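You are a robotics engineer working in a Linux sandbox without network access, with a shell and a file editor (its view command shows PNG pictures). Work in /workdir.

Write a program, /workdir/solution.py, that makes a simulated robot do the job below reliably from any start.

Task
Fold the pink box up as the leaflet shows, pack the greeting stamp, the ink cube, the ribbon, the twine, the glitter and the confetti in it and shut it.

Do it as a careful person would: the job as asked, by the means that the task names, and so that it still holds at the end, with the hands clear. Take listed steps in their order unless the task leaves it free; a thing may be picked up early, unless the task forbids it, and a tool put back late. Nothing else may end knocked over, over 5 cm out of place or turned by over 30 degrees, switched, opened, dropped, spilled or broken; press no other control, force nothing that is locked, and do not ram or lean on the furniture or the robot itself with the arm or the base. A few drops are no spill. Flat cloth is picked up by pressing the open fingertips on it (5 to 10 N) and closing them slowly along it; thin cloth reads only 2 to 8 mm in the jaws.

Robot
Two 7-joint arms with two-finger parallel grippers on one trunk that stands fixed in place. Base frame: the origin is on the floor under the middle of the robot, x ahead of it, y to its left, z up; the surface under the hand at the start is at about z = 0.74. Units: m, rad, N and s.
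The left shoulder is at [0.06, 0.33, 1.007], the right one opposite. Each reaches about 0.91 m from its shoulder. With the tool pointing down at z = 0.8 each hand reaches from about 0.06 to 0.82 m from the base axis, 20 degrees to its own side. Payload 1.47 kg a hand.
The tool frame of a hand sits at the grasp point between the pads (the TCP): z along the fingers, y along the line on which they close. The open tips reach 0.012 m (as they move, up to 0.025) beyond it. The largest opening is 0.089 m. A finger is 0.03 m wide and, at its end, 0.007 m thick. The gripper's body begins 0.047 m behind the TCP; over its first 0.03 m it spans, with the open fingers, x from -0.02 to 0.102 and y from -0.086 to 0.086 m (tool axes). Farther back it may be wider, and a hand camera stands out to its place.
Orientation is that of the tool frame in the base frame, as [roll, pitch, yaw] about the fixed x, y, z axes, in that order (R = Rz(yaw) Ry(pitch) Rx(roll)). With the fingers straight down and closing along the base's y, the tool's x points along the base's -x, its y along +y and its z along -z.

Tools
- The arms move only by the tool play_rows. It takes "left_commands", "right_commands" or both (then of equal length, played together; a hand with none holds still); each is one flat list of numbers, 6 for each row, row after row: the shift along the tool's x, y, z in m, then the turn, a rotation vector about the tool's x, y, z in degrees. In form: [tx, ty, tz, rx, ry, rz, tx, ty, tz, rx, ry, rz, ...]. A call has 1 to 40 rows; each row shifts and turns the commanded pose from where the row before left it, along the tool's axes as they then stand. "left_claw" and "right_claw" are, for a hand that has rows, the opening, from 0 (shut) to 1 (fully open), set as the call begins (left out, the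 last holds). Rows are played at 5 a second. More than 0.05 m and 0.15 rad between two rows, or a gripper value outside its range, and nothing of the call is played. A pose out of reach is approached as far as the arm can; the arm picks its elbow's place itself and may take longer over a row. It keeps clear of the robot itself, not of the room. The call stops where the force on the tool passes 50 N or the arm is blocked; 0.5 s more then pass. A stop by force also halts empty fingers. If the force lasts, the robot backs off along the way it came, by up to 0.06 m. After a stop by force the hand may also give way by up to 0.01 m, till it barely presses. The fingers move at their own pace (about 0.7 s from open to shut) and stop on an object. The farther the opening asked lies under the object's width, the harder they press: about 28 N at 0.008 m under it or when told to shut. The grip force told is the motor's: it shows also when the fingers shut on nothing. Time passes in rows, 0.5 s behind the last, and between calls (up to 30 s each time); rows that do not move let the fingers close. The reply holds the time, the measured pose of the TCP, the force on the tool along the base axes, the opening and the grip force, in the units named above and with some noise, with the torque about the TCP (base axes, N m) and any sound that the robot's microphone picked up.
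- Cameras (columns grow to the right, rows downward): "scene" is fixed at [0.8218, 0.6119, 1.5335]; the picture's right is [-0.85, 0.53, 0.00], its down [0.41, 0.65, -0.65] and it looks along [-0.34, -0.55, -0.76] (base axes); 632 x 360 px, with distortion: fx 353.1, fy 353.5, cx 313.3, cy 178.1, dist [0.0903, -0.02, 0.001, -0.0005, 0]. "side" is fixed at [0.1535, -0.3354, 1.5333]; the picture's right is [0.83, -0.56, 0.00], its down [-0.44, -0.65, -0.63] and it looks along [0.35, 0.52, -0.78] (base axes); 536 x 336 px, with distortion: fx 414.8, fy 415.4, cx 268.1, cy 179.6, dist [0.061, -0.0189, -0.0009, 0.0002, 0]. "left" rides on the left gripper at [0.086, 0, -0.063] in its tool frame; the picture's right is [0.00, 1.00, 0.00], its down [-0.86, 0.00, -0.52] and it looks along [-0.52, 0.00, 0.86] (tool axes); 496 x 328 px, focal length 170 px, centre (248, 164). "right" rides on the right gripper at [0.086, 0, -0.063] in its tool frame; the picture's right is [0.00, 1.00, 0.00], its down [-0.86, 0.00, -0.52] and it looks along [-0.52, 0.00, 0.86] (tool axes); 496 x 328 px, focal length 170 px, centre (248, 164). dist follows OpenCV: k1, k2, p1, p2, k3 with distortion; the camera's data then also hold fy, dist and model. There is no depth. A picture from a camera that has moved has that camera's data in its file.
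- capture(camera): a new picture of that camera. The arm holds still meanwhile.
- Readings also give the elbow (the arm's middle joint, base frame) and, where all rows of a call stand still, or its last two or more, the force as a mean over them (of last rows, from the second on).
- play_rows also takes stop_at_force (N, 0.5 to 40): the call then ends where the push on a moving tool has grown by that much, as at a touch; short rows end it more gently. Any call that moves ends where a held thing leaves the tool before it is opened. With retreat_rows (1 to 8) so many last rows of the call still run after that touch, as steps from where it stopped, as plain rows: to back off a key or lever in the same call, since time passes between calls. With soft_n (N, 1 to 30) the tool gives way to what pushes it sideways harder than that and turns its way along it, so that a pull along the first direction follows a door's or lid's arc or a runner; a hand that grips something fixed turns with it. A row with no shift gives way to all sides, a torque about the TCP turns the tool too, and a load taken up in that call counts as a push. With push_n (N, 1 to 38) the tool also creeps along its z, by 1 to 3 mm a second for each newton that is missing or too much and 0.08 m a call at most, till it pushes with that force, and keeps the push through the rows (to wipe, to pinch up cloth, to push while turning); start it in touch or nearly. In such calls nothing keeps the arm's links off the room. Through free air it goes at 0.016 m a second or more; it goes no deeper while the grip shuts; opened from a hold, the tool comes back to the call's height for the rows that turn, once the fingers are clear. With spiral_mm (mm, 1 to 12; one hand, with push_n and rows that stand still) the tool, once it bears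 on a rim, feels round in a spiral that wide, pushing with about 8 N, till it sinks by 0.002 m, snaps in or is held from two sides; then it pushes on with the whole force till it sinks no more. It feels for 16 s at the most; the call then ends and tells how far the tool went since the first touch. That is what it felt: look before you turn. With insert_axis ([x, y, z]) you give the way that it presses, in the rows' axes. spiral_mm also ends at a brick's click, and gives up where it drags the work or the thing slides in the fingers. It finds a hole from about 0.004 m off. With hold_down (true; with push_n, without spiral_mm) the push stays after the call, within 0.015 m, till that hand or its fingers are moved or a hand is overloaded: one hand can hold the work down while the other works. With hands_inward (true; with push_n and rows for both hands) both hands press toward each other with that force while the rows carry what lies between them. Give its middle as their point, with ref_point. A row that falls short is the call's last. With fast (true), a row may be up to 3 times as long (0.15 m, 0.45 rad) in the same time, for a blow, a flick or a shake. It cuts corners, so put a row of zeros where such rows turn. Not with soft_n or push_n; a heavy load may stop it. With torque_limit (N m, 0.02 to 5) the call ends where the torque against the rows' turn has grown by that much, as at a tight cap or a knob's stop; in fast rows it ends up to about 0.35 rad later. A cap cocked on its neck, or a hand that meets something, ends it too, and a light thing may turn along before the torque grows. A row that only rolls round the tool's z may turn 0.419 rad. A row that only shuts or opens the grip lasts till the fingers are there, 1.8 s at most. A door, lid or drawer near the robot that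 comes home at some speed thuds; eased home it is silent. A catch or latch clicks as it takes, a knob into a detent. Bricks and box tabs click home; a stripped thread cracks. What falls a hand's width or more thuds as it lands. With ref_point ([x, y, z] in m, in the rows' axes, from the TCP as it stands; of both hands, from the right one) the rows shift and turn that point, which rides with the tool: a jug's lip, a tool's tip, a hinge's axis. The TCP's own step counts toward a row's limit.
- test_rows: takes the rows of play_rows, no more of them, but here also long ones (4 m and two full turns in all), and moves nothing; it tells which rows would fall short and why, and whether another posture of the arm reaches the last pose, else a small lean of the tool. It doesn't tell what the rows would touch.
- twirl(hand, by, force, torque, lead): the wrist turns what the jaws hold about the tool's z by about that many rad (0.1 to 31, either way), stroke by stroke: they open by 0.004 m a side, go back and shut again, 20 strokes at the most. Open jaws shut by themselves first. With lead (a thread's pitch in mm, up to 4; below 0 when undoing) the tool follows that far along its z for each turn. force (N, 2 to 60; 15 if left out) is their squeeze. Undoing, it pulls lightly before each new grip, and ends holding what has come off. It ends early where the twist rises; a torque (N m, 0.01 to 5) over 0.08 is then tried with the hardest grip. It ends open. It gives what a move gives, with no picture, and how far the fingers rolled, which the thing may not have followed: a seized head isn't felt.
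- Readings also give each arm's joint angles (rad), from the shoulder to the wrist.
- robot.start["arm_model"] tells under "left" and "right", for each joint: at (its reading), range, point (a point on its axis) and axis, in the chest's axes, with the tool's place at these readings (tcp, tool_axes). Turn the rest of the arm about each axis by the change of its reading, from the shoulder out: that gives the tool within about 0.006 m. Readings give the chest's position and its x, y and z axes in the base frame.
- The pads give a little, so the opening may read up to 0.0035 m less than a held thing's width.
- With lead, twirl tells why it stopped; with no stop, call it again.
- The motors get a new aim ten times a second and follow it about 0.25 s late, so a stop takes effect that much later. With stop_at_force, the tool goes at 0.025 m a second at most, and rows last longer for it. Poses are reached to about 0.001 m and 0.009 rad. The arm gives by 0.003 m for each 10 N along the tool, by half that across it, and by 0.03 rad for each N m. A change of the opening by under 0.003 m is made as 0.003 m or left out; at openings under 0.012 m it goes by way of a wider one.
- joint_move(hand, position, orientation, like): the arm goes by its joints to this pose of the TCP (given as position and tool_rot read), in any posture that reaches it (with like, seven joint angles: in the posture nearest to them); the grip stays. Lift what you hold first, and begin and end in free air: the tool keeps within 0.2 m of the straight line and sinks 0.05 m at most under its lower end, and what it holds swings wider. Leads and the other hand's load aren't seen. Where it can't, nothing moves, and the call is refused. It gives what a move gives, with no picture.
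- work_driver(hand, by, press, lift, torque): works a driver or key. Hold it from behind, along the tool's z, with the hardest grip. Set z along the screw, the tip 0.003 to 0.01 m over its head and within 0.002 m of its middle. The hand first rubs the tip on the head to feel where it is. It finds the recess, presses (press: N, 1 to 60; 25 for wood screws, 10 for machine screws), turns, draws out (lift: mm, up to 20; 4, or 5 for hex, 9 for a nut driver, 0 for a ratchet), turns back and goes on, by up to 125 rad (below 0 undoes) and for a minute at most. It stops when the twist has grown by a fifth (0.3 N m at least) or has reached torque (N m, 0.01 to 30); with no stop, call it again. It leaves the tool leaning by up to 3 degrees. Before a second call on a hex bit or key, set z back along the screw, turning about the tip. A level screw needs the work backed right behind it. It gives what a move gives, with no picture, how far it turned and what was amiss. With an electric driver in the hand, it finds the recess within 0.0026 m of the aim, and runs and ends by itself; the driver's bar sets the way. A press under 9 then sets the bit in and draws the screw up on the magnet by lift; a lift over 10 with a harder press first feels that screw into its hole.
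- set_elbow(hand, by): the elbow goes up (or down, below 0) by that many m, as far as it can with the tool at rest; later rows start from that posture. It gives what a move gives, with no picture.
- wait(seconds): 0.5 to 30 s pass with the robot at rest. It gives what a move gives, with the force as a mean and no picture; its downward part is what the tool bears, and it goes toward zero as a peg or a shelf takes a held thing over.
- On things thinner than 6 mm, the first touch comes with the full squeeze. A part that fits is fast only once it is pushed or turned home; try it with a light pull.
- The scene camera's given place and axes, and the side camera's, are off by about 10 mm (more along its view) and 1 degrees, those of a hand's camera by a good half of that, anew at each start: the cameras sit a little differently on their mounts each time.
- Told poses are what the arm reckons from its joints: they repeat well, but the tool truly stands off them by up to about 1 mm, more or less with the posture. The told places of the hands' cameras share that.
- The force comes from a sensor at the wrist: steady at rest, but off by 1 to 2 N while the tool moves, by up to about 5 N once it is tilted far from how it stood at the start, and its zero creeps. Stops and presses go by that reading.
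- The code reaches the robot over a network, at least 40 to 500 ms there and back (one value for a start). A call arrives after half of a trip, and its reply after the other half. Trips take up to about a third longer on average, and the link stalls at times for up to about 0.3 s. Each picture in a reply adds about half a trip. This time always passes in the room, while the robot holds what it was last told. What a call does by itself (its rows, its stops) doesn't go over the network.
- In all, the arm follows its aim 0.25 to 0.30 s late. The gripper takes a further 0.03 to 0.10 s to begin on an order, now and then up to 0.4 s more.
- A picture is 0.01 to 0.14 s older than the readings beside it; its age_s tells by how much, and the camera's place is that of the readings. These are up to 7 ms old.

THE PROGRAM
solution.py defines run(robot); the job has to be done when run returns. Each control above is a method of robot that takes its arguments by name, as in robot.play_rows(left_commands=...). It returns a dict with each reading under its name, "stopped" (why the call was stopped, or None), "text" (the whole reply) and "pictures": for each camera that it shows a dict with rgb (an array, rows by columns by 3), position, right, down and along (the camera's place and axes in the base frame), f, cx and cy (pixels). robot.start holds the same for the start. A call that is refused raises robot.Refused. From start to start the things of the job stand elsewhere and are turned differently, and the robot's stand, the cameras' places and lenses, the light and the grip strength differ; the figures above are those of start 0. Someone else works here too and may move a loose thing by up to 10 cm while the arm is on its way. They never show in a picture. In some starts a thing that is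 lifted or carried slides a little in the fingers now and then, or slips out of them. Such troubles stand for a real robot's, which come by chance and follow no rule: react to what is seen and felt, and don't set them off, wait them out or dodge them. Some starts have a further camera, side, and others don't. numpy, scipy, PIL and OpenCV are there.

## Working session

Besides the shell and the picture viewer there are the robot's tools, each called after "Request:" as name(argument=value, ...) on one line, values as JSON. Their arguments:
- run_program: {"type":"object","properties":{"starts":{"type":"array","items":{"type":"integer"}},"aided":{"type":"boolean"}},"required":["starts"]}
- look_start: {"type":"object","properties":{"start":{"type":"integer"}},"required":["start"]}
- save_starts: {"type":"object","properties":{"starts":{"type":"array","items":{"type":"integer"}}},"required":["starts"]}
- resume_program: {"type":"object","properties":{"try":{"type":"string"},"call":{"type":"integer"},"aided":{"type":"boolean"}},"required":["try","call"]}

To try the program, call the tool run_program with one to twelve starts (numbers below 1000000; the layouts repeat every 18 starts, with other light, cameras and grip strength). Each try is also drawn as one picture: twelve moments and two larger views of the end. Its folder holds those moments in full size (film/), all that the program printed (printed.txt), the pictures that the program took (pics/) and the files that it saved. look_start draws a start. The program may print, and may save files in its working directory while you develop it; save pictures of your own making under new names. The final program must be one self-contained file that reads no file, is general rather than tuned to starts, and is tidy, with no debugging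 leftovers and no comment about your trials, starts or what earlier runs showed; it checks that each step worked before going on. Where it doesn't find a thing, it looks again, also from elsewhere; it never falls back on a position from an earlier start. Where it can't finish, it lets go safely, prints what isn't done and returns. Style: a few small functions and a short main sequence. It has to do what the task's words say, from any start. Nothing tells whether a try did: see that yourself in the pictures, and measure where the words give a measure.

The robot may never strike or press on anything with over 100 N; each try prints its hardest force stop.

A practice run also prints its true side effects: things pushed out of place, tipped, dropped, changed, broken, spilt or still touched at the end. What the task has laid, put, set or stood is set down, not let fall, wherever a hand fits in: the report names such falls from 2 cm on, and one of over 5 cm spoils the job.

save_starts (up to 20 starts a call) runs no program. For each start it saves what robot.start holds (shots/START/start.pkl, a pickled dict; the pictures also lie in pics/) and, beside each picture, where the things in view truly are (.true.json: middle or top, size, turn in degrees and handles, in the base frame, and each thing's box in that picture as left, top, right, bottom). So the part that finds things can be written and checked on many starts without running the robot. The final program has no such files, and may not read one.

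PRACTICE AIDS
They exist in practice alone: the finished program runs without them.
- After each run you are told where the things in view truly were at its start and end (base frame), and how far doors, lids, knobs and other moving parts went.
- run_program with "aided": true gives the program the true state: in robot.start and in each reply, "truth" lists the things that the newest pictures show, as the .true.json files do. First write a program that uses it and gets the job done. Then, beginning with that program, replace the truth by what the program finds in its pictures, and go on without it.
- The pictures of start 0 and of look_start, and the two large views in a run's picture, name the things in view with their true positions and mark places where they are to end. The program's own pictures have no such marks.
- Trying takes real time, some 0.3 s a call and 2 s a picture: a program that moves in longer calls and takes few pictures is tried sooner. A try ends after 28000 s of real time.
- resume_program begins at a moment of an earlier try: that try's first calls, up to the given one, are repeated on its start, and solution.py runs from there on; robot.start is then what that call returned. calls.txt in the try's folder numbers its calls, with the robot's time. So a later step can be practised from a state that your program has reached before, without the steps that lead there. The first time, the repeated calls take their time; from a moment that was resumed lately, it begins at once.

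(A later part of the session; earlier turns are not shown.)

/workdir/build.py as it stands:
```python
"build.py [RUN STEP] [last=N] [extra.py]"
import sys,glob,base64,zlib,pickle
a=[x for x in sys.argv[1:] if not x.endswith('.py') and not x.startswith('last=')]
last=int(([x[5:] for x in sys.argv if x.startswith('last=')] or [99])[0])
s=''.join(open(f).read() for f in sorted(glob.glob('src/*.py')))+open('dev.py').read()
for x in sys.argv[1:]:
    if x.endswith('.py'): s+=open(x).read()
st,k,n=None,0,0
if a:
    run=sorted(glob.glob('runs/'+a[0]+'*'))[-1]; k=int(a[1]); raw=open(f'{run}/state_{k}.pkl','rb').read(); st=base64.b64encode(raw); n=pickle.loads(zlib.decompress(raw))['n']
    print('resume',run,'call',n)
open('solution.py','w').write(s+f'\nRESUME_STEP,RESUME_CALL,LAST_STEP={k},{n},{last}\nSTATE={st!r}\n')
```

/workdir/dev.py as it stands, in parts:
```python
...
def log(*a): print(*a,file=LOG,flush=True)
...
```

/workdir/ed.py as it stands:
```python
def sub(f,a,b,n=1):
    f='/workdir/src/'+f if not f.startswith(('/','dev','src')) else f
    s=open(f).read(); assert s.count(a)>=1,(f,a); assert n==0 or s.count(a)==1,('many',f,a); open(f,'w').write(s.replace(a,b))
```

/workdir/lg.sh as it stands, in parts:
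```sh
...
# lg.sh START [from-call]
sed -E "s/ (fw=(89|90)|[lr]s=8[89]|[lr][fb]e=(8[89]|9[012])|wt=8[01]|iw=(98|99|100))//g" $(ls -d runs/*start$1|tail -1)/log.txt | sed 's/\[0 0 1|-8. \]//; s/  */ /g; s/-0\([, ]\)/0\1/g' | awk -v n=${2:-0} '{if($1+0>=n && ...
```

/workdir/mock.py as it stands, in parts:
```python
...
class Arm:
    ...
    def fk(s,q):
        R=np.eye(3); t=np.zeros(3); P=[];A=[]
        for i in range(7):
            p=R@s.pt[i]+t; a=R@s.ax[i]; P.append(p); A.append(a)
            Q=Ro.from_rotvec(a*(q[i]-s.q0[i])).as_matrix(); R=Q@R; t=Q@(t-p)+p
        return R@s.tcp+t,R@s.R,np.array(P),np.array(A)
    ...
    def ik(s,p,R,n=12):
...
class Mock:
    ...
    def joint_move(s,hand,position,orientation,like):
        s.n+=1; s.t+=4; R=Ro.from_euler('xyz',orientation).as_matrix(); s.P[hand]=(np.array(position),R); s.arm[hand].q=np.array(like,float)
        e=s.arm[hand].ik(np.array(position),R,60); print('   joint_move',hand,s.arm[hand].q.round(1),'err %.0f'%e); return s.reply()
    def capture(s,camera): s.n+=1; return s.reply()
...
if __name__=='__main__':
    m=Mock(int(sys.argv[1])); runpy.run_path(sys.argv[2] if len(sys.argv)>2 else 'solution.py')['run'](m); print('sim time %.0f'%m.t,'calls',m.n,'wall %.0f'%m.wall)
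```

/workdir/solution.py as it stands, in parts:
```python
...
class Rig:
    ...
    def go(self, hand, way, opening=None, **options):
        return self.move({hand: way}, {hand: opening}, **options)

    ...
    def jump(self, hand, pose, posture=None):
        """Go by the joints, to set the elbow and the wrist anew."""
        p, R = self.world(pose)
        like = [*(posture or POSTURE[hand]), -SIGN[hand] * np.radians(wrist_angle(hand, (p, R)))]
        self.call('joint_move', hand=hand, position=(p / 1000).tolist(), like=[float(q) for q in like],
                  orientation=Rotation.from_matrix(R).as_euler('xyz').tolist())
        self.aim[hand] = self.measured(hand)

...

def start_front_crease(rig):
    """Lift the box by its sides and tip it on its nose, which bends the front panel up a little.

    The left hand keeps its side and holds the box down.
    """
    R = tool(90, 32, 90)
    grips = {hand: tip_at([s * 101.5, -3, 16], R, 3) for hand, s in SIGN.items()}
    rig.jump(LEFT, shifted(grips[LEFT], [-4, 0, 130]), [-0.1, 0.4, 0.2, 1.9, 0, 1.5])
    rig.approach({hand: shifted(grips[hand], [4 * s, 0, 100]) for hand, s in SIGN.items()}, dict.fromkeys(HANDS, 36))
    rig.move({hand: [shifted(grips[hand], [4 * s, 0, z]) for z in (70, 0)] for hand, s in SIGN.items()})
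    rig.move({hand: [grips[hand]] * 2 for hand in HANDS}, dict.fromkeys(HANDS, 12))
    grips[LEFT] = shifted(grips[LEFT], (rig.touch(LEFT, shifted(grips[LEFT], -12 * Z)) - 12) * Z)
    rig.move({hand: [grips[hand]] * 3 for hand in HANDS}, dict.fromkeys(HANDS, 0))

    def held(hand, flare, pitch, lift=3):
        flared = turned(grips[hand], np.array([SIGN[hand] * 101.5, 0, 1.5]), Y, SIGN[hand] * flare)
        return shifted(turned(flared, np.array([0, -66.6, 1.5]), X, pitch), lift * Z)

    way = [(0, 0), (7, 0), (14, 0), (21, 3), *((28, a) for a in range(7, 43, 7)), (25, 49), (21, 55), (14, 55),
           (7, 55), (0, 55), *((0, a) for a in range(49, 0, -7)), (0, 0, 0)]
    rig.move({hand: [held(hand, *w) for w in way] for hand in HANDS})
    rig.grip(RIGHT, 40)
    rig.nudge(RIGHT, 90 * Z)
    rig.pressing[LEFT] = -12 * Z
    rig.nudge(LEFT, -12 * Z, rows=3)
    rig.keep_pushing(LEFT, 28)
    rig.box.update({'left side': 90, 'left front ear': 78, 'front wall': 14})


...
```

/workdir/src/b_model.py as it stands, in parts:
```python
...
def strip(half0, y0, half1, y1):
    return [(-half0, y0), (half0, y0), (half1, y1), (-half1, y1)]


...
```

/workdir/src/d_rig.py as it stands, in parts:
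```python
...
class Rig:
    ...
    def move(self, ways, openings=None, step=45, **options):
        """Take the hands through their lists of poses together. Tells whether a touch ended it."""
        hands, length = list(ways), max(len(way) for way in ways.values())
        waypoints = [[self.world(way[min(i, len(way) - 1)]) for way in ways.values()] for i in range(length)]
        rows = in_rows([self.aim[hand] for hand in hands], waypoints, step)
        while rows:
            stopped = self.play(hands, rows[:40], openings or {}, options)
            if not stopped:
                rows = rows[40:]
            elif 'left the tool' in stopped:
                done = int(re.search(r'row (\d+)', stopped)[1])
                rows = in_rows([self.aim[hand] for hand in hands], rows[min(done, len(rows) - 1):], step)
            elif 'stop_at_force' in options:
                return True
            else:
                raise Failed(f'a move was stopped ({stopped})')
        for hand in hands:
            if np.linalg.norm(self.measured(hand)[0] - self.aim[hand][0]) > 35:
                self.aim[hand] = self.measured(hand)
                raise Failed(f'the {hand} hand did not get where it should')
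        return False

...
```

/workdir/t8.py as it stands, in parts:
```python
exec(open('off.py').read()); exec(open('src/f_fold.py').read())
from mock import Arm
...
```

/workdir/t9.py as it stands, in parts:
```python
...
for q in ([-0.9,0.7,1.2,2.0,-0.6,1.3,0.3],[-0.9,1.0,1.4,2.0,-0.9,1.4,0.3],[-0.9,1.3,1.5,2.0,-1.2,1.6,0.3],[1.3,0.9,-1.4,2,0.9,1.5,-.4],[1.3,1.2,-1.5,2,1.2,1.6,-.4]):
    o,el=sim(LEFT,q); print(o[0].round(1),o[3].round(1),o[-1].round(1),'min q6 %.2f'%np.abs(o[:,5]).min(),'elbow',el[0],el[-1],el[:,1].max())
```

```bash
cd /workdir; cat > t15.py <<'E'
import sys,numpy as np,runpy,io,contextlib
import mock
src=open('solution.py').read()
for lean in (28,32):
 for q1 in (0.2,-0.1,-0.3,-0.5,-0.7):
  G={}; exec(src.replace("R = tool(90, 32, 90)","R = tool(90, %d, 90)"%lean).replace("[-0.1, 0.4, 0.2, 1.9, 0, 1.5]","[%f,0.3,%f,1.9,0,1.5]"%(q1,0.1-q1)),G)
  Rig,tool,tip_at,LEFT,RIGHT=[G[k] for k in('Rig','tool','tip_at','LEFT','RIGHT')]
  class R2(Rig):
    def look(s,*a,**k): return 0
    def touch(s,hand,pose,force=2): s.go(hand,[G['shifted'](pose,4*G['Z'])],step=1.5); return 7
  for place in [(440,175,-90),(462,187,-86),(480,230,-80)]:
    m=mock.Mock(1); rig=R2(m); rig.box.update(zip(G['PLACE'],place))
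    rec=[]
    arm=m.arm['left']; ik=arm.ik
    def ik2(p,R,n=12):
        e=ik(p,R,n); rec.append(np.r_[arm.q,e,arm.fk(arm.q)[2][3][1]]); return e
    arm.ik=ik2
    f=io.StringIO()
    with contextlib.redirect_stdout(f):
        rig.jump(RIGHT,tip_at([130,0,130],tool(90)),[0.5,0.5,0.3,1.6,0,1.2])
        G['start_front_crease'](rig)
    r=np.array(rec); print(lean,q1,place,'min q6 %.2f'%r[:,5].min(),'end',r[-1,:7].round(1),'err %.0f'%r[:,7].max(),'ey %.2f'%r[:,8].max(),'step %.2f'%np.abs(np.diff(r[:,:7],axis=0)).max(),[l.split(':')[1][:10] for l in f.getvalue().split('\n') if '!!' in l][:1])
E
python3 t15.py
```

```text
28 0.2 (440, 175, -90) min q6 -1.44 end [-0.4  1.2  0.9  1.4  2.4 -1.4 -2.5] err 1 ey 0.40 step 1.06 [' arms 5 q6']
28 0.2 (462, 187, -86) min q6 -1.47 end [-0.4  1.2  0.9  1.3  2.4 -1.5 -2.5] err 0 ey 0.41 step 0.94 [' arms 3 q6']
28 0.2 (480, 230, -80) min q6 -1.49 end [-0.5  1.3  0.9  1.3  2.4 -1.5 -2.5] err 0 ey 0.43 step 0.91 [' arms 125 ']
28 -0.1 (440, 175, -90) min q6 -0.03 end [-2.2 -0.7  2.2  2.   0.6  1.3 -0.3] err 0 ey 0.37 step 0.51 []
28 -0.1 (462, 187, -86) min q6 -1.48 end [-0.4  1.2  0.9  1.3  2.4 -1.5 -2.5] err 0 ey 0.41 step 0.80 [' arms 3 q6']
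28 -0.1 (480, 230, -80) min q6 -1.49 end [-0.5  1.3  0.9  1.3  2.4 -1.5 -2.5] err 0 ey 0.43 step 0.79 [' arms 125 ']
28 -0.3 (440, 175, -90) min q6 0.02 end [-2.2 -0.7  2.2  2.   0.6  1.3 -0.4] err 0 ey 0.40 step 0.39 []
28 -0.3 (462, 187, -86) min q6 -0.01 end [-2.2 -0.8  2.2  2.   0.7  1.3 -0.4] err 0 ey 0.40 step 0.45 []
28 -0.3 (480, 230, -80) min q6 -0.01 end [-2.3 -0.8  2.1  1.9  0.7  1.4 -0.4] err 0 ey 0.42 step 0.46 [' arms 125 ']
28 -0.5 (440, 175, -90) min q6 0.22 end [-2.1 -0.8  2.1  2.   0.7  1.3 -0.4] err 0 ey 0.42 step 0.30 []
28 -0.5 (462, 187, -86) min q6 0.14 end [-2.2 -0.8  2.1  2.   0.7  1.4 -0.4] err 0 ey 0.43 step 0.31 []
28 -0.5 (480, 230, -80) min q6 0.07 end [-2.3 -0.8  2.1  1.9  0.7  1.4 -0.4] err 0 ey 0.44 step 0.35 [' arms 125 ']
28 -0.7 (440, 175, -90) min q6 -1.50 end [-0.4  1.2  1.   1.4  2.4 -1.5 -2.5] err 1 ey 0.45 step 0.93 [' arms -3 q']
28 -0.7 (462, 187, -86) min q6 -1.33 end [-3.  -1.   3.1  1.3  3.1 -1.3 -3. ] err 66 ey 0.46 step 1.33 [' arms 4 q6']
28 -0.7 (480, 230, -80) min q6 0.37 end [-2.2 -0.9  2.1  1.9  0.8  1.4 -0.4] err 0 ey 0.47 step 0.42 [' arms 122 ']
32 0.2 (440, 175, -90) min q6 0.09 end [-0.6  0.7  0.8  2.  -0.4  1.3  0.4] err 0 ey 0.43 step 0.34 [' arms 105 ']
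32 0.2 (462, 187, -86) min q6 0.06 end [-0.6  0.7  0.8  1.9 -0.4  1.3  0.5] err 0 ey 0.44 step 0.37 [' arms 84 q']
32 0.2 (480, 230, -80) min q6 0.05 end [-0.7  0.7  0.8  1.9 -0.4  1.3  0.4] err 0 ey 0.45 step 0.40 [' arms 131 ']
32 -0.1 (440, 175, -90) min q6 0.13 end [-0.7  0.7  0.9  2.  -0.4  1.3  0.5] err 0 ey 0.44 step 0.54 [' arms 103 ']
32 -0.1 (462, 187, -86) min q6 0.11 end [-0.7  0.8  0.8  1.9 -0.4  1.3  0.5] err 0 ey 0.44 step 0.56 [' arms 81 q']
32 -0.1 (480, 230, -80) min q6 0.09 end [-0.8  0.8  0.8  1.9 -0.4  1.3  0.5] err 0 ey 0.47 step 0.52 [' arms 131 ']
32 -0.3 (440, 175, -90) min q6 0.21 end [-2.2 -0.8  2.2  1.9  0.6  1.4 -0.4] err 0 ey 0.40 step 0.33 [' arms 78 q']
32 -0.3 (462, 187, -86) min q6 0.17 end [-2.3 -0.8  2.2  1.9  0.7  1.4 -0.3] err 0 ey 0.41 step 0.36 [' arms 78 q']
32 -0.3 (480, 230, -80) min q6 0.14 end [-2.4 -0.9  2.2  1.9  0.7  1.4 -0.4] err 0 ey 0.42 step 0.42 [' arms 131 ']
32 -0.5 (440, 175, -90) min q6 0.37 end [-2.1 -0.9  2.1  1.9  0.7  1.4 -0.4] err 0 ey 0.43 step 0.27 [' arms 74 q']
32 -0.5 (462, 187, -86) min q6 0.32 end [-2.2 -0.9  2.1  1.9  0.7  1.5 -0.4] err 0 ey 0.44 step 0.29 [' arms 67 q']
32 -0.5 (480, 230, -80) min q6 0.26 end [-2.3 -0.9  2.1  1.8  0.7  1.5 -0.4] err 0 ey 0.45 step 0.28 [' arms 131 ']
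32 -0.7 (440, 175, -90) min q6 0.03 end [-2.2 -0.8  2.2  1.9  0.6  1.4 -0.4] err 0 ey 0.46 step 0.66 [' arms 78 q']
32 -0.7 (462, 187, -86) min q6 0.01 end [-2.3 -0.8  2.2  1.9  0.6  1.4 -0.3] err 1 ey 0.47 step 0.77 [' arms 90 q']
32 -0.7 (480, 230, -80) min q6 0.49 end [-2.3 -1.   2.1  1.8  0.8  1.5 -0.4] err 0 ey 0.48 step 0.52 [' arms 131 ']
```

```bash
cd /workdir; python3 - <<'E'
from ed import sub
sub('f_fold.py',"[-0.1, 0.4, 0.2, 1.9, 0, 1.5]","[-0.5, 0.3, 0.6, 1.85, -0.15, 1.55]")
E
cat > sm.py <<'E'
"sm.py RUN: short account of each start"
import sys,glob,re
for d in sorted(glob.glob('/workdir/runs/%s*'%sys.argv[1])):
    try: L=open(d+'/log.txt').read().split('\n')
    except OSError: print(d,'no log'); continue
    out=[]
    for l in L:
        m=re.match(r'== (\w+) .*\(call (\d+), t=(\d+)\)(?: at (\S+))?',l)
        if m: out.append('|%s@%s'%(m[1],m[2])+(' '+m[4] if m[1] in('1','2','8','10') else '')); continue
        n=l.split()[0] if l.strip() else ''
        if 'FAILED' in l or 'limit' in l or 'reach' in l or 'thud' in l or 'blocked' in l: out.append('\n   !'+l[:170]+'\n'); continue
        m=re.match(r'\s+look (.*) d(\d+) (?:\[(-?\d+),(-?\d+)\|(-?\d+).*\])? ?mis (\S+)(.*) \S+s',l)
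        if m:
            n=re.findall(r'(\d+)[LR]',m[1])[-1]
            if int(m[2])>7 or float(m[6])>0.07 or (m[3] and (max(abs(int(m[3])),abs(int(m[4])))>3 or abs(int(m[5]))>1)): out.append('look%s:d%s[%s,%s|%s]%s'%(n,m[2],m[3],m[4],m[5],m[6]))
            if m[7].strip(): out.append('('+''.join(w[0] if w[0].isalpha() and ':' not in w else w[0]+w[w.find(':')+1:] for w in m[7].split())+')')
            continue
        if 'sight' in l and ('None' in l or any(abs(int(x))>5 for x in re.findall(r"'(-?\d+),(-?\d+)'",l)[0:1] for x in x)): out.append(re.sub(r'\s+',' ',l)); continue
        for f in re.findall(r' F(-?\d+),(-?\d+),(-?\d+)',l):
            if max(abs(int(f[0])),abs(int(f[1])))>19 or abs(int(f[2]))>33: out.append('%s:F%s'%(n,','.join(f)))
        if 'left the tool' in l: out.append(n+':left')
    print('##',d.split('_')[-1],' '.join(out))
E
python3 sm.py 042_start33; python3 build.py
```

```text
## start33 |0@0 |1@14 465,156,-107 |2@38 454,185,-86 (ls76) (lbe91lfe51) |3@75 (rs76) (rbe94rfe51) |4@112 |5@124 (fw16) |6@137 |7@163 |8@175 395,185,-86 
   !  LOOK FAILED  184R  [-1,0|0 t39] mis 0.113
 
   !FAILED Failed('the box does not look as it should') 
```

Request:
run_program(starts=[18,19,21,30,33,34], aided=true)

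```text
start 18: the program ran to its end; ended at 39 s after 25 calls; force stops 1, the hardest at 50 N; side effects: swap box right side is still touched; swap box left side is still touched; picture: runs/043_start18/film.png
truly, at the start (base frame, m): pink box middle [0.427, 0.223, 0.741], turned -42.0 degrees; greeting stamp middle [0.494, -0.064, 0.757], turned -89.0 degrees; pink box inside top [0.428, 0.224, 0.743], turned -42.0 degrees; ink cube middle [0.491, -0.154, 0.757], turned -103.0 degrees; ribbon middle [0.671, -0.08, 0.757], turned -104.0 degrees; twine middle [0.663, -0.171, 0.757], turned -86.0 degrees; glitter middle [0.582, -0.069, 0.757], turned -88.0 degrees; confetti middle [0.574, -0.16, 0.757], turned -102.0 degrees; pink box front wall middle [0.367, 0.155, 0.741], turned to -0.0 degrees (shut 90.0, open 0.0); pink box right side middle [0.52, 0.14, 0.741], turned to 0.0 degrees (shut 90.0, open 0.0); pink box right front ear middle [0.459, 0.071, 0.741], turned to -0.0 degrees (shut 90.0, open 0.0); pink box wall top middle [0.349, 0.135, 0.741], turned to -0.0 degrees (shut 90.0, open 0.0); project board middle [0.58, -0.117, 0.744], turned -95.0 degrees; pink box inner wall middle [0.331, 0.116, 0.741], turned to -0.0 degrees (shut 90.0, open 0.0); pink box back wall middle [0.486, 0.291, 0.741], turned to -0.0 degrees (shut 90.0, open 0.0); pink box right back ear middle [0.58, 0.207, 0.741], turned to 0.0 degrees (shut 90.0, open 0.0)
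truly, at the end (base frame, m): pink box middle [0.438, 0.206, 0.742], turned -59.0 degrees; greeting stamp middle [0.494, -0.064, 0.757], turned -89.0 degrees; pink box inside top [0.439, 0.207, 0.743], turned -59.0 degrees; ink cube middle [0.491, -0.154, 0.757], turned -103.0 degrees; ribbon middle [0.671, -0.08, 0.757], turned -104.0 degrees; twine middle [0.663, -0.171, 0.757], turned -86.0 degrees; glitter middle [0.582, -0.069, 0.757], turned -88.0 degrees; confetti middle [0.574, -0.16, 0.757], turned -102.0 degrees; pink box right side middle [0.502, 0.098, 0.742], turned to -0.1 degrees (shut 90.0, open 0.0); pink box left side middle [0.374, 0.313, 0.742], turned to -0.1 degrees (shut 90.0, open 0.0); pink box left back ear middle [0.452, 0.359, 0.742], turned to 0.0 degrees (shut 90.0, open 0.0); pink box right back ear middle [0.579, 0.144, 0.742], turned to 0.0 degrees (shut 90.0, open 0.0); pink box right front ear middle [0.422, 0.051, 0.742], turned to 0.0 degrees (shut 90.0, open 0.0); pink box left front ear middle [0.295, 0.266, 0.742], turned to 0.1 degrees (shut 90.0, open 0.0); pink box left lid wing middle [0.533, 0.395, 0.742], turned to -0.0 degrees (shut 90.0, open 0.0); pink box right lid wing middle [0.65, 0.198, 0.742], turned to 0.1 degrees (shut 90.0, open 0.0)
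truly, parts that move: pink box front wall turns from 90 (shut) to 0 (open) degrees: -0 at the start, -0 to -0 on the way, -0 at the end; pink box right side turns from 90 (shut) to 0 (open) degrees: 0 at the start, -0.1 to 0 on the way, -0.1 at the end; pink box right front ear turns from 90 (shut) to 0 (open) degrees: -0 at the start, -0 to -0 on the way, 0 at the end; pink box wall top turns from 90 (shut) to 0 (open) degrees: -0 at the start, -0 to -0 on the way, -0 at the end; pink box inner wall turns from 90 (shut) to 0 (open) degrees: -0 at the start, -0 to -0 on the way, -0 at the end; pink box back wall turns from 90 (shut) to 0 (open) degrees: -0 at the start, -0 to -0 on the way, -0 at the end; pink box right back ear turns from 90 (shut) to 0 (open) degrees: 0 at the start, 0 to 0 on the way, 0 at the end; pink box left side turns from 90 (shut) to 0 (open) degrees: 0 at the start, -0.1 to 0 on the way, -0.1 at the end
FAILED 1 move it into place a move was stopped (stopped in row 13 (left hand): the force on the tool passed its limit at 50 N (the readings are from after the stop); the commanded pose is now the measured one) call 22

start 19: the program ran to its end; ended at 594 s after 350 calls; force stops 0; side effects: none; picture: runs/043_start19/film.png
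truly, at the start (base frame, m): pink box middle [0.462, 0.108, 0.741], turned -55.0 degrees; greeting stamp middle [0.461, -0.142, 0.757], turned 174.0 degrees; pink box inside top [0.463, 0.109, 0.743], turned -55.0 degrees; ink cube middle [0.372, -0.127, 0.757], turned 160.0 degrees; ribbon middle [0.422, -0.315, 0.757], turned 159.0 degrees; twine middle [0.332, -0.296, 0.757], turned 177.0 degrees; glitter middle [0.445, -0.228, 0.757], turned 175.0 degrees; confetti middle [0.355, -0.208, 0.757], turned 161.0 degrees; pink box front wall middle [0.387, 0.056, 0.741], turned to -0.0 degrees (shut 90.0, open 0.0); pink box wall top middle [0.365, 0.041, 0.741], turned to -0.0 degrees (shut 90.0, open 0.0); pink box right side middle [0.533, 0.005, 0.741], turned to 0.0 degrees (shut 90.0, open 0.0); pink box right front ear middle [0.457, -0.048, 0.741], turned to -0.0 degrees (shut 90.0, open 0.0); pink box back wall middle [0.536, 0.159, 0.741], turned to -0.0 degrees (shut 90.0, open 0.0); pink box inner wall middle [0.344, 0.026, 0.741], turned to -0.0 degrees (shut 90.0, open 0.0); project board middle [0.397, -0.22, 0.744], turned 168.0 degrees; pink box right back ear middle [0.607, 0.056, 0.741], turned to 0.0 degrees (shut 90.0, open 0.0)
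truly, at the end (base frame, m): pink box middle [0.402, 0.182, 0.741], turned -86.0 degrees; greeting stamp middle [0.379, 0.176, 0.752], turned -176.0 degrees; pink box inside top [0.403, 0.182, 0.743], turned -86.0 degrees; ink cube middle [0.427, 0.188, 0.752], turned -176.0 degrees; ribbon middle [0.375, 0.239, 0.752], turned -109.0 degrees; twine middle [0.429, 0.124, 0.752], turned -90.0 degrees; confetti middle [0.425, 0.245, 0.752], turned -120.0 degrees; pink box wall top middle [0.338, 0.178, 0.789], turned to 83.0 degrees (shut 90.0, open 0.0); pink box lid flap middle [0.347, 0.178, 0.773], turned to 88.3 degrees (shut 90.0, open 0.0); pink box front wall middle [0.335, 0.177, 0.765], turned to 89.4 degrees (shut 90.0, open 0.0); pink box inner wall middle [0.342, 0.178, 0.766], turned to 96.1 degrees (shut 90.0, open 0.0); pink box lid middle [0.409, 0.182, 0.791], turned to 90.9 degrees (shut 90.0, open 0.0); pink box back wall middle [0.469, 0.186, 0.765], turned to 87.1 degrees (shut 90.0, open 0.0); pink box right front ear middle [0.343, 0.105, 0.766], turned to 89.6 degrees (shut 90.0, open 0.0); pink box left front ear middle [0.334, 0.25, 0.765], turned to 89.6 degrees (shut 90.0, open 0.0); pink box left back ear middle [0.46, 0.261, 0.765], turned to 89.4 degrees (shut 90.0, open 0.0)
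truly, parts that move: pink box front wall turns from 90 (shut) to 0 (open) degrees: -0 at the start, -0 to 90.6 on the way, 89.4 at the end; pink box wall top turns from 90 (shut) to 0 (open) degrees: -0 at the start, -0 to 98.1 on the way, 83 at the end; pink box right side turns from 90 (shut) to 0 (open) degrees: 0 at the start, -0.1 to 136.8 on the way, 88.8 at the end; pink box right front ear turns from 90 (shut) to 0 (open) degrees: -0 at the start, -4.7 to 98.5 on the way, 89.6 at the end; pink box back wall turns from 90 (shut) to 0 (open) degrees: -0 at the start, -0.2 to 90.5 on the way, 87.1 at the end; pink box inner wall turns from 90 (shut) to 0 (open) degrees: -0 at the start, -0 to 103 on the way, 96.1 at the end; pink box right back ear turns from 90 (shut) to 0 (open) degrees: 0 at the start, -4.7 to 172 on the way, 89.3 at the end; pink box left back ear turns from 90 (shut) to 0 (open) degrees: 0 at the start, -10.5 to 172 on the way, 89.4 at the end
DONE

start 21: the program ran to its end; ended at 217 s after 132 calls; force stops 0; side effects: none; picture: runs/043_start21/film.png
truly, at the start (base frame, m): pink box middle [0.541, 0.283, 0.741], turned 10.0 degrees; greeting stamp middle [0.625, -0.111, 0.757], turned 116.0 degrees; pink box inside top [0.541, 0.285, 0.743], turned 10.0 degrees; ink cube middle [0.59, -0.028, 0.757], turned 102.0 degrees; ribbon middle [0.457, -0.171, 0.757], turned 101.0 degrees; twine middle [0.426, -0.084, 0.757], turned 119.0 degrees; glitter middle [0.543, -0.144, 0.757], turned 117.0 degrees; confetti middle [0.512, -0.057, 0.757], turned 103.0 degrees; pink box left side middle [0.418, 0.261, 0.741], turned to 0.0 degrees (shut 90.0, open 0.0); pink box left front ear middle [0.434, 0.17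, 0.741], turned to -0.0 degrees (shut 90.0, open 0.0); pink box left back ear middle [0.402, 0.349, 0.741], turned to 0.0 degrees (shut 90.0, open 0.0); pink box front wall middle [0.557, 0.194, 0.741], turned to -0.0 degrees (shut 90.0, open 0.0); project board middle [0.525, -0.099, 0.744], turned 110.0 degrees; pink box back wall middle [0.525, 0.372, 0.741], turned to -0.0 degrees (shut 90.0, open 0.0); pink box wall top middle [0.562, 0.168, 0.741], turned to -0.0 degrees (shut 90.0, open 0.0); pink box inner wall middle [0.566, 0.142, 0.741], turned to -0.0 degrees (shut 90.0, open 0.0)
truly, at the end (base frame, m): pink box middle [0.457, 0.198, 0.741], turned -77.0 degrees; greeting stamp middle [0.622, -0.12, 0.757], turned 115.0 degrees; pink box inside top [0.459, 0.198, 0.743], turned -77.0 degrees; ink cube middle [0.589, -0.036, 0.757], turned 101.0 degrees; ribbon middle [0.454, -0.177, 0.757], turned 99.0 degrees; twine middle [0.425, -0.089, 0.757], turned 118.0 degrees; glitter middle [0.54, -0.151, 0.757], turned 116.0 degrees; confetti middle [0.511, -0.064, 0.757], turned 102.0 degrees; pink box left side middle [0.433, 0.301, 0.765], turned to 80.4 degrees (shut 90.0, open 0.0); pink box left back ear middle [0.501, 0.29, 0.769], turned to 88.7 degrees (shut 90.0, open 0.0); pink box right side middle [0.481, 0.095, 0.765], turned to 79.1 degrees (shut 90.0, open 0.0); pink box left front ear middle [0.358, 0.261, 0.768], turned to 48.9 degrees (shut 90.0, open 0.0); pink box right back ear middle [0.537, 0.134, 0.77], turned to 89.0 degrees (shut 90.0, open 0.0); pink box right front ear middle [0.396, 0.097, 0.769], turned to 48.8 degrees (shut 90.0, open 0.0); pink box back wall middle [0.545, 0.218, 0.742], turned to 0.0 degrees (shut 90.0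, open 0.0); pink box front wall middle [0.369, 0.177, 0.742], turned to 0.0 degrees (shut 90.0, open 0.0)
truly, parts that move: pink box left side turns from 90 (shut) to 0 (open) degrees: 0 at the start, -0.1 to 140.2 on the way, 80.4 at the end; pink box left front ear turns from 90 (shut) to 0 (open) degrees: -0 at the start, -11.8 to 98.6 on the way, 48.9 at the end; pink box left back ear turns from 90 (shut) to 0 (open) degrees: 0 at the start, -11.8 to 171.7 on the way, 88.7 at the end; pink box front wall turns from 90 (shut) to 0 (open) degrees: -0 at the start, -0 to 0.3 on the way, 0 at the end; pink box back wall turns from 90 (shut) to 0 (open) degrees: -0 at the start, -0 to 0.1 on the way, 0 at the end; pink box wall top turns from 90 (shut) to 0 (open) degrees: -0 at the start, -0 to -0 on the way, -0 at the end; pink box inner wall turns from 90 (shut) to 0 (open) degrees: -0 at the start, -0 to -0 on the way, -0 at the end; pink box left lid wing turns from 90 (shut) to 0 (open) degrees: 0 at the start, 0 to 0.1 on the way, 0.1 at the end
FAILED 4 start the front crease the left hand did not get where it should call 129

start 30: the program ran to its end; ended at 223 s after 120 calls; force stops 0; side effects: none; picture: runs/043_start30/film.png
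truly, at the start (base frame, m): pink box middle [0.608, 0.21, 0.741], turned 14.0 degrees; greeting stamp middle [0.712, -0.167, 0.757], turned 96.0 degrees; pink box inside top [0.608, 0.212, 0.743], turned 14.0 degrees; ink cube middle [0.706, -0.077, 0.757], turned 82.0 degrees; ribbon middle [0.534, -0.168, 0.757], turned 81.0 degrees; twine middle [0.533, -0.076, 0.757], turned 100.0 degrees; glitter middle [0.624, -0.171, 0.757], turned 98.0 degrees; confetti middle [0.623, -0.079, 0.757], turned 84.0 degrees; pink box left side middle [0.487, 0.181, 0.741], turned to 0.0 degrees (shut 90.0, open 0.0); pink box left front ear middle [0.509, 0.091, 0.741], turned to -0.0 degrees (shut 90.0, open 0.0); pink box left back ear middle [0.466, 0.268, 0.741], turned to 0.0 degrees (shut 90.0, open 0.0); pink box front wall middle [0.63, 0.122, 0.741], turned to -0.0 degrees (shut 90.0, open 0.0); pink box wall top middle [0.636, 0.096, 0.741], turned to -0.0 degrees (shut 90.0, open 0.0); pink box inner wall middle [0.642, 0.07, 0.741], turned to -0.0 degrees (shut 90.0, open 0.0); pink box back wall middle [0.587, 0.298, 0.741], turned to -0.0 degrees (shut 90.0, open 0.0); pink box left lid wing middle [0.455, 0.356, 0.741], turned to 0.0 degrees (shut 90.0, open 0.0)
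truly, at the end (base frame, m): pink box middle [0.487, 0.195, 0.741], turned -83.0 degrees; greeting stamp middle [0.712, -0.167, 0.757], turned 96.0 degrees; pink box inside top [0.488, 0.195, 0.743], turned -83.0 degrees; ink cube middle [0.706, -0.077, 0.757], turned 82.0 degrees; ribbon middle [0.534, -0.168, 0.757], turned 81.0 degrees; twine middle [0.533, -0.076, 0.757], turned 100.0 degrees; glitter middle [0.624, -0.171, 0.757], turned 98.0 degrees; confetti middle [0.623, -0.079, 0.757], turned 84.0 degrees; pink box left side middle [0.474, 0.3, 0.765], turned to 79.8 degrees (shut 90.0, open 0.0); pink box left back ear middle [0.541, 0.281, 0.769], turned to 88.3 degrees (shut 90.0, open 0.0); pink box right side middle [0.499, 0.09, 0.765], turned to 79.6 degrees (shut 90.0, open 0.0); pink box left front ear middle [0.396, 0.268, 0.769], turned to 51.5 degrees (shut 90.0, open 0.0); pink box right back ear middle [0.559, 0.123, 0.769], turned to 89.2 degrees (shut 90.0, open 0.0); pink box right front ear middle [0.415, 0.102, 0.769], turned to 50.5 degrees (shut 90.0, open 0.0); pink box back wall middle [0.576, 0.206, 0.741], turned to 0.0 degrees (shut 90.0, open 0.0); pink box front wall middle [0.397, 0.184, 0.742], turned to 0.0 degrees (shut 90.0, open 0.0)
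truly, parts that move: pink box left side turns from 90 (shut) to 0 (open) degrees: 0 at the start, -0.1 to 139.5 on the way, 79.8 at the end; pink box left front ear turns from 90 (shut) to 0 (open) degrees: -0 at the start, -10.4 to 102.6 on the way, 51.5 at the end; pink box left back ear turns from 90 (shut) to 0 (open) degrees: 0 at the start, -10.4 to 172 on the way, 88.3 at the end; pink box front wall turns from 90 (shut) to 0 (open) degrees: -0 at the start, -0 to -0 on the way, 0 at the end; pink box wall top turns from 90 (shut) to 0 (open) degrees: -0 at the start, -0 to -0 on the way, -0 at the end; pink box inner wall turns from 90 (shut) to 0 (open) degrees: -0 at the start, -0 to -0 on the way, -0 at the end; pink box back wall turns from 90 (shut) to 0 (open) degrees: -0 at the start, -0.1 to 0.1 on the way, 0 at the end; pink box left lid wing turns from 90 (shut) to 0 (open) degrees: 0 at the start, 0 to 0 on the way, 0 at the end
FAILED 4 start the front crease the left hand did not get where it should call 117

start 33: the program ran to its end; ended at 614 s after 362 calls; force stops 0; side effects: none; picture: runs/043_start33/film.png
truly, at the start (base frame, m): pink box middle [0.464, 0.157, 0.741], turned -107.0 degrees; greeting stamp middle [0.562, -0.281, 0.757], turned 82.0 degrees; pink box inside top [0.466, 0.156, 0.743], turned -107.0 degrees; ink cube middle [0.579, -0.192, 0.757], turned 68.0 degrees; ribbon middle [0.389, -0.237, 0.757], turned 67.0 degrees; twine middle [0.412, -0.147, 0.757], turned 85.0 degrees; glitter middle [0.476, -0.262, 0.757], turned 83.0 degrees; confetti middle [0.498, -0.173, 0.757], turned 69.0 degrees; pink box right front ear middle [0.34, 0.063, 0.741], turned to -0.0 degrees (shut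 90.0, open 0.0); pink box right side middle [0.428, 0.037, 0.741], turned to 0.0 degrees (shut 90.0, open 0.0); pink box front wall middle [0.378, 0.183, 0.741], turned to -0.0 degrees (shut 90.0, open 0.0); pink box wall top middle [0.352, 0.19, 0.741], turned to -0.0 degrees (shut 90.0, open 0.0); pink box inner wall middle [0.327, 0.198, 0.741], turned to -0.0 degrees (shut 90.0, open 0.0); project board middle [0.486, -0.215, 0.744], turned 76.0 degrees; pink box right back ear middle [0.514, 0.011, 0.741], turned to 0.0 degrees (shut 90.0, open 0.0); pink box back wall middle [0.551, 0.131, 0.741], turned to -0.0 degrees (shut 90.0, open 0.0)
truly, at the end (base frame, m): pink box middle [0.404, 0.182, 0.741], turned -86.0 degrees; greeting stamp middle [0.384, 0.176, 0.752], turned -175.0 degrees; pink box inside top [0.406, 0.182, 0.743], turned -86.0 degrees; ink cube middle [0.432, 0.188, 0.752], turned -175.0 degrees; ribbon middle [0.375, 0.24, 0.752], turned 147.0 degrees; twine middle [0.435, 0.126, 0.752], turned 150.0 degrees; glitter middle [0.389, 0.117, 0.752], turned 162.0 degrees; confetti middle [0.429, 0.247, 0.752], turned 149.0 degrees; pink box wall top middle [0.341, 0.177, 0.789], turned to 82.1 degrees (shut 90.0, open 0.0); pink box front wall middle [0.337, 0.177, 0.765], turned to 89.4 degrees (shut 90.0, open 0.0); pink box lid flap middle [0.349, 0.178, 0.771], turned to 87.5 degrees (shut 90.0, open 0.0); pink box inner wall middle [0.345, 0.177, 0.766], turned to 97.0 degrees (shut 90.0, open 0.0); pink box lid middle [0.411, 0.183, 0.789], turned to 92.0 degrees (shut 90.0, open 0.0); pink box back wall middle [0.472, 0.187, 0.765], turned to 87.2 degrees (shut 90.0, open 0.0); pink box left front ear middle [0.335, 0.25, 0.765],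 turned to 89.6 degrees (shut 90.0, open 0.0); pink box right front ear middle [0.346, 0.105, 0.765], turned to 89.6 degrees (shut 90.0, open 0.0)
truly, parts that move: pink box right front ear turns from 90 (shut) to 0 (open) degrees: -0 at the start, -7.3 to 102 on the way, 89.6 at the end; pink box right side turns from 90 (shut) to 0 (open) degrees: 0 at the start, -0.1 to 138 on the way, 88.8 at the end; pink box front wall turns from 90 (shut) to 0 (open) degrees: -0 at the start, -0 to 90.5 on the way, 89.4 at the end; pink box wall top turns from 90 (shut) to 0 (open) degrees: -0 at the start, -0 to 98 on the way, 82.1 at the end; pink box inner wall turns from 90 (shut) to 0 (open) degrees: -0 at the start, -0 to 109.8 on the way, 97 at the end; pink box right back ear turns from 90 (shut) to 0 (open) degrees: 0 at the start, -7.3 to 171.8 on the way, 89.4 at the end; pink box back wall turns from 90 (shut) to 0 (open) degrees: -0 at the start, -0.2 to 90.5 on the way, 87.2 at the end; pink box left front ear turns from 90 (shut) to 0 (open) degrees: -0 at the start, -10.2 to 101 on the way, 89.6 at the end
DONE

start 34: the program ran to its end; ended at 667 s after 387 calls; force stops 0; side effects: none; picture: runs/043_start34/film.png
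truly, at the start (base frame, m): pink box middle [0.478, 0.109, 0.741], turned 98.0 degrees; greeting stamp middle [0.424, -0.105, 0.757], turned -169.0 degrees; pink box inside top [0.476, 0.109, 0.743], turned 98.0 degrees; ink cube middle [0.335, -0.118, 0.757], turned 177.0 degrees; ribbon middle [0.44, -0.282, 0.757], turned 176.0 degrees; twine middle [0.349, -0.291, 0.757], turned -165.0 degrees; glitter middle [0.435, -0.192, 0.757], turned -168.0 degrees; confetti middle [0.343, -0.201, 0.757], turned 179.0 degrees; pink box back wall middle [0.389, 0.096, 0.741], turned to -0.0 degrees (shut 90.0, open 0.0); pink box left back ear middle [0.408, -0.028, 0.741], turned to 0.0 degrees (shut 90.0, open 0.0); project board middle [0.387, -0.199, 0.744], turned -175.0 degrees; pink box lid middle [0.305, 0.083, 0.741], turned to 0.0 degrees (shut 90.0, open 0.0); pink box left lid wing middle [0.319, -0.031, 0.741], turned to 0.0 degrees (shut 90.0, open 0.0); pink box left side middle [0.496, -0.015, 0.741], turned to 0.0 degrees (shut 90.0, open 0.0); pink box lid flap middle [0.225, 0.071, 0.741], turned to 0.0 degrees (shut 90.0, open 0.0); pink box right back ear middle [0.371, 0.219, 0.741], turned to 0.0 degrees (shut 90.0, open 0.0)
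truly, at the end (base frame, m): pink box middle [0.402, 0.178, 0.741], turned -86.0 degrees; greeting stamp middle [0.381, 0.175, 0.752], turned -86.0 degrees; pink box inside top [0.404, 0.178, 0.743], turned -86.0 degrees; ink cube middle [0.428, 0.183, 0.752], turned -86.0 degrees; ribbon middle [0.376, 0.236, 0.752], turned -90.0 degrees; twine middle [0.431, 0.122, 0.752], turned -72.0 degrees; glitter middle [0.386, 0.113, 0.752], turned -89.0 degrees; confetti middle [0.426, 0.241, 0.752], turned -117.0 degrees; pink box wall top middle [0.339, 0.174, 0.789], turned to 82.8 degrees (shut 90.0, open 0.0); pink box lid flap middle [0.347, 0.175, 0.773], turned to 88.2 degrees (shut 90.0, open 0.0); pink box front wall middle [0.336, 0.174, 0.765], turned to 89.4 degrees (shut 90.0, open 0.0); pink box inner wall middle [0.343, 0.174, 0.766], turned to 96.3 degrees (shut 90.0, open 0.0); pink box lid middle [0.41, 0.179, 0.79], turned to 91.1 degrees (shut 90.0, open 0.0); pink box back wall middle [0.47, 0.183, 0.765], turned to 87.1 degrees (shut 90.0, open 0.0); pink box left front ear middle [0.334, 0.247, 0.765], turned to 89.6 degrees (shut 90.0, open 0.0); pink box left back ear middle [0.461, 0.258, 0.765], turned to 89.4 degrees (shut 90.0, open 0.0)
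truly, parts that move: pink box back wall turns from 90 (shut) to 0 (open) degrees: -0 at the start, -0.2 to 90.5 on the way, 87.1 at the end; pink box left back ear turns from 90 (shut) to 0 (open) degrees: 0 at the start, -12.1 to 171.7 on the way, 89.4 at the end; pink box lid turns from 90 (shut) to 0 (open) degrees: 0 at the start, -0.6 to 91.1 on the way, 91.1 at the end; pink box left lid wing turns from 90 (shut) to 0 (open) degrees: 0 at the start, 0 to 152.4 on the way, 87.1 at the end; pink box left side turns from 90 (shut) to 0 (open) degrees: 0 at the start, -0.2 to 140.3 on the way, 89.2 at the end; pink box lid flap turns from 90 (shut) to 0 (open) degrees: 0 at the start, 0 to 118.6 on the way, 88.2 at the end; pink box right back ear turns from 90 (shut) to 0 (open) degrees: 0 at the start, -6.2 to 172 on the way, 89.4 at the end; pink box right side turns from 90 (shut) to 0 (open) degrees: 0 at the start, -0.1 to 137.5 on the way, 88.8 at the end
DONE
```

```bash
cd /workdir; python3 sm.py 043; for s in 21 30; do sed -n '/== 4/,$p' runs/043_start$s/log.txt | cut -c1-260; done;  sed -n '/== 1/,$p' runs/043_start18/log.txt | cut -c1-200; tail -5 runs/043_start18/calls.txt | cut -c1-400
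```

```text
## start18 |0@0 |1@14 426,223,-42 
   !22 L -122,61,1 q-0.3,-0.0,0.3,2.8,0.0,0.4,0.5 R 173,-34,0 [19,-4|-17] STOP stopped in row 13 (left hand): the force on the tool passed its limit 
 
   !FAILED Failed('a move was stopped (stopped in row 13 (left hand): the force on the tool passed its limit at 50 N (the readings are from after the stop); the commanded pos

## start19 |0@0 |1@14 461,107,-55 |2@26 446,185,-86 (ls83) (lbe92lfe48) |3@63 (rs82) (rbe92rfe49) |4@100 |5@113 (fw15) |6@128 |7@153 |8@165 395,185,-86 (rw88) (lw89) (f64) |9@222 (bw36) (bw32) |10@233 403,179,-86 |11@332 (bw35) 343:left (l90) |end@350
## start21 |0@0 |1@14 541,282,10 look26:d153[0,1|0]0.015 look38:d10[0,0|0]0.015 look50:d20[0,0|0]0.014 |2@50 456,196,-77 (ls82) (lbe91lfe48) |3@87 (rs81) (rbe90rfe49) |4@124 
   !126 L -105,-3,116 w36 R 109,-10,127 e4,-8,12 w36 q0.6,1.2,0.2,0.4,0.0,2.0,0.6 right hand out of reach, approached as far as the arm can: row 6 (row 6: the arm is stretche
 
   !129 L -105,-2,87 e0,1,71 R 110,-10,118 e5,-8,102 right hand out of reach, approached as far as the arm can: row 1 (row 1: the arm is stretched; short by 0.032 m and 0.035
 
   !FAILED Failed('the left hand did not get where it should') 

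## start30 |0@0 |1@14 610,210,14 look38:d22[0,4|0]0.027 |2@38 481,193,-84 (ls83) (lbe91lfe48) |3@75 (rs82) (rbe90rfe50) |4@112 
   !114 L -106,-3,117 w36 R 114,-15,131 e8,-12,15 w36 q0.7,1.1,-0.0,0.5,0.3,2.0,0.6 right hand out of reach, approached as far as the arm can: row 6 (row 6: the arm is stretc
 
   !117 L -106,-3,101 e0,0,84 R 113,-14,126 e8,-11,111 right hand out of reach, approached as far as the arm can: row 1 (row 1: the arm is stretched; short by 0.019 m and 0.0
 
   !FAILED Failed('the left hand did not get where it should') 

## start33 |0@0 |1@14 465,156,-107 |2@38 455,185,-86 (ls82) (lbe91lfe49) |3@75 (rs82) (rbe91rfe48) |4@112 |5@125 (fw18) |6@140 |7@165 |8@177 395,185,-86 (rw89) (lw88) (f64) |9@234 (bw36) (bw33) |10@245 404,179,-85 look259:d2[1,-2|-1]0.076 |11@344 (bw36) 355:left (l89) |end@362
## start34 |0@0 |1@14 478,108,-261 |2@63 401,188,-86 (ls83) (lbe90lfe49) |3@100 (rs82) (rbe92rfe48) |4@137 |5@150 (fw16) |6@165 |7@190 |8@202 370,185,-86 (rw88) (lw88) (f63) |9@259 (bw36) (bw31) |10@270 404,178,-85 look284:d3[0,-1|0]0.104 |11@369 (bw35) 380:left (l89) |end@387
== 4 start the front crease (call 124, t=210) at 456,196,-77 [-2,1|0]
125 L -106,-3,147 q-0.5,0.3,0.6,1.9,0.0,1.5,0.3
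126 L -105,-3,116 w36 R 109,-10,127 e4,-8,12 w36 q0.6,1.2,0.2,0.4,0.0,2.0,0.6 right hand out of reach, approached as far as the arm can: row 6 (row 6: the arm is stretched; short by 0.015 m and 0.0 rad)
  look  127L  128R  d1 [-1,1|0] mis 0.012 0.3s
129 L -105,-2,87 e0,1,71 R 110,-10,118 e5,-8,102 right hand out of reach, approached as far as the arm can: row 1 (row 1: the arm is stretched; short by 0.032 m and 0.035 rad)
FAILED Failed('the left hand did not get where it should') 
== 4 start the front crease (call 112, t=214) at 487,195,-83 [0,0|0]
113 L -105,-3,146 q-0.4,0.4,0.5,1.7,-0.1,1.6,0.3
114 L -106,-3,117 w36 R 114,-15,131 e8,-12,15 w36 q0.7,1.1,-0.0,0.5,0.3,2.0,0.6 right hand out of reach, approached as far as the arm can: row 6 (row 6: the arm is stretched; short by 0.022 m and 0.0 rad)
  look  115L  116R  d1 [0,1|0] mis 0.010 0.3s
117 L -106,-3,101 e0,0,84 R 113,-14,126 e8,-11,111 right hand out of reach, approached as far as the arm can: row 1 (row 1: the arm is stretched; short by 0.019 m and 0.017 rad)
FAILED Failed('the left hand did not get where it should') 
== 1 move it into place (call 14, t=18) at 426,223,-42 [1,1|0]
15 L -163,19,111 w0 q-0.3,-0.7,0.2,2.9,0.2,0.9,0.6 R 163,20,109 w0 q0.5,0.9,0.5,1.1,-0.4,1.3,0.1 [1,1|0]
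  look   8R  10L  11R  13L  14R  16L  17R  d1 [0,1|0] mis 0.007 0.2s
18 L -163,19,7 R 163,20,7
19 L -163,20,0 STOP
20 R 163,20,0 STOP
21 L -154,19,0 F-3,1,1 R 155,19,0 F3,0,0 [0,1|1]
22 L -122,61,1 q-0.3,-0.0,0.3,2.8,0.0,0.4,0.5 R 173,-34,0 [19,-4|-17] STOP stopped in row 13 (left hand): the force on the tool passed its limit 
FAILED Failed('a move was stopped (stopped in row 13 (left hand): the force on the tool passed its limit at 50 N (the readings are from after the stop); the commanded pose is now the measured one)') 
21 35.4 s play_rows
22 38.5 s play_rows
23 38.7 s capture
24 38.9 s capture
25 39.1 s capture
```

```bash
cd /workdir; sed -n '/== 1 /,/== 2 /p' runs/043_start21/log.txt | cut -c1-200;  sed -n '/== 1 /,/== 2 /p' runs/043_start30/log.txt | cut -c1-200 | tail -12
```

```text
== 1 move it into place (call 14, t=16) at 541,282,10 [0,1|0]
15 L 14,288,110 w0 q-0.6,0.2,0.1,2.0,-0.0,0.9,-0.3 R 16,-180,109 w0 q0.5,0.9,0.4,1.0,-0.3,1.3,0.6 [0,1|0]
  look   8R  10L  11R  13L  14R  16L  17R  d1 [1,2|0] mis 0.012 0.2s
18 L 15,288,6 R 14,-178,7
19 L 15,289,0 STOP
20 R 15,-178,0 STOP
21 L 16,280,3 F0,2,3 R 15,-172,0 e0,-3,0 [1,1|0]
22 L 110,126,3 e0,1,2 F-1,4,6 R -218,-182,0 q0.7,0.4,0.2,2.1,-0.2,0.6,1.7 [-10,-64|-18]
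23 L 15,287,131 R 15,-178,130 [71,64|29]
24 L 15,150,256 R 184,-124,256 q0.5,0.3,0.2,1.5,-0.1,1.3,0.7
  look  25L  26R  d153 [0,1|0] mis 0.015 0.9s
27 L 15,289,111 w0 R 15,-178,116 w0
  look  28L  29R  d2 [1,2|0] mis 0.015 0.3s
30 L 15,289,6 R 14,-180,9
31 L 15,289,0 STOP
32 R 14,-179,4 STOP
33 L 14,282,1 e-1,3,0 F-1,5,0 R 15,-171,4 F-1,-3,2 [1,1|0]
34 L 131,143,2 e2,2,2 F2,3,0 R -186,-182,4 F-2,-2,0 q0.7,0.4,0.2,2.3,0.4,0.5,1.4 con(8,-281,17) gli(49,-363,17) gre(126,-320,17) ink(81,-242,17) rib(-32,-400,17) twi(-73,-317,17) [-71,-53|-43]
35 L 16,287,131 q-0.3,0.7,0.3,1.4,-0.2,1.2,-0.8 R 15,-177,134 [7,-1|1]
36 L -58,160,256 q-0.3,0.0,0.3,1.8,-0.0,1.3,0.0 R 178,-61,256 q0.5,0.3,0.1,1.5,-0.0,1.3,0.7
  look  37L  38R  d10 [0,0|0] mis 0.015 0.3s
39 L -163,19,110 w0 q-0.3,-0.4,0.4,2.7,0.2,0.8,0.6 R 164,20,111 w0
  look  40L  41R  d1 [-1,1|0] mis 0.010 0.2s
42 L -162,20,6 R 163,19,6
43 L -163,20,0 STOP
44 R 162,19,0 STOP
45 L -153,21,3 F-3,0,4 R 154,20,1
46 L -149,109,3 F-1,-2,6 R 108,-57,3 e0,0,2 F1,2,4 q0.6,0.6,0.1,1.8,-0.1,0.7,0.7 [-25,13|-26]
47 L -161,21,130 R 161,19,130 [5,6|7]
48 L -109,113,255 q-0.4,0.0,0.4,1.8,-0.0,1.3,0.0 R 206,48,256 q0.5,0.3,0.1,1.5,-0.0,1.3,0.6
  look  49L  50R  d20 [0,0|0] mis 0.014 0.3s
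== 2 fold the left side (call 50, t=87) at 456,196,-77 [0,0|0]
  look  25L  26R  d1 [-1,0|0] mis 0.014 0.2s
27 L -163,-40,110 w0 R 164,-39,116 w0
  look  28L  29R  d1 [-1,0|0] mis 0.011 0.2s
30 L -162,-39,6 q-0.3,0.2,0.4,2.5,-0.2,0.5,1.1 R 162,-41,10 q0.3,0.9,0.2,1.3,-0.2,0.6,-0.2
31 L -162,-39,0 STOP
32 R 162,-41,4 STOP
33 L -153,-40,2 F-2,-1,4 R 155,-41,4 F2,-1,1 [0,0|0]
34 L -240,-13,2 F1,0,6 R -16,-222,4 q1.1,0.4,-0.3,2.2,-0.3,0.3,1.1 [-94,-72|-39]
35 L -161,-40,130 R 161,-40,135 [-8,15|4]
36 L -132,85,256 q-0.5,0.0,0.5,1.8,-0.0,1.3,0.0 R 187,43,255 q0.8,0.3,-0.3,1.5,0.1,1.3,0.6
  look  37L  38R  d22 [0,4|0] mis 0.027 0.3s
== 2 fold the left side (call 38, t=76) at 481,193,-84 [0,4|0]
```

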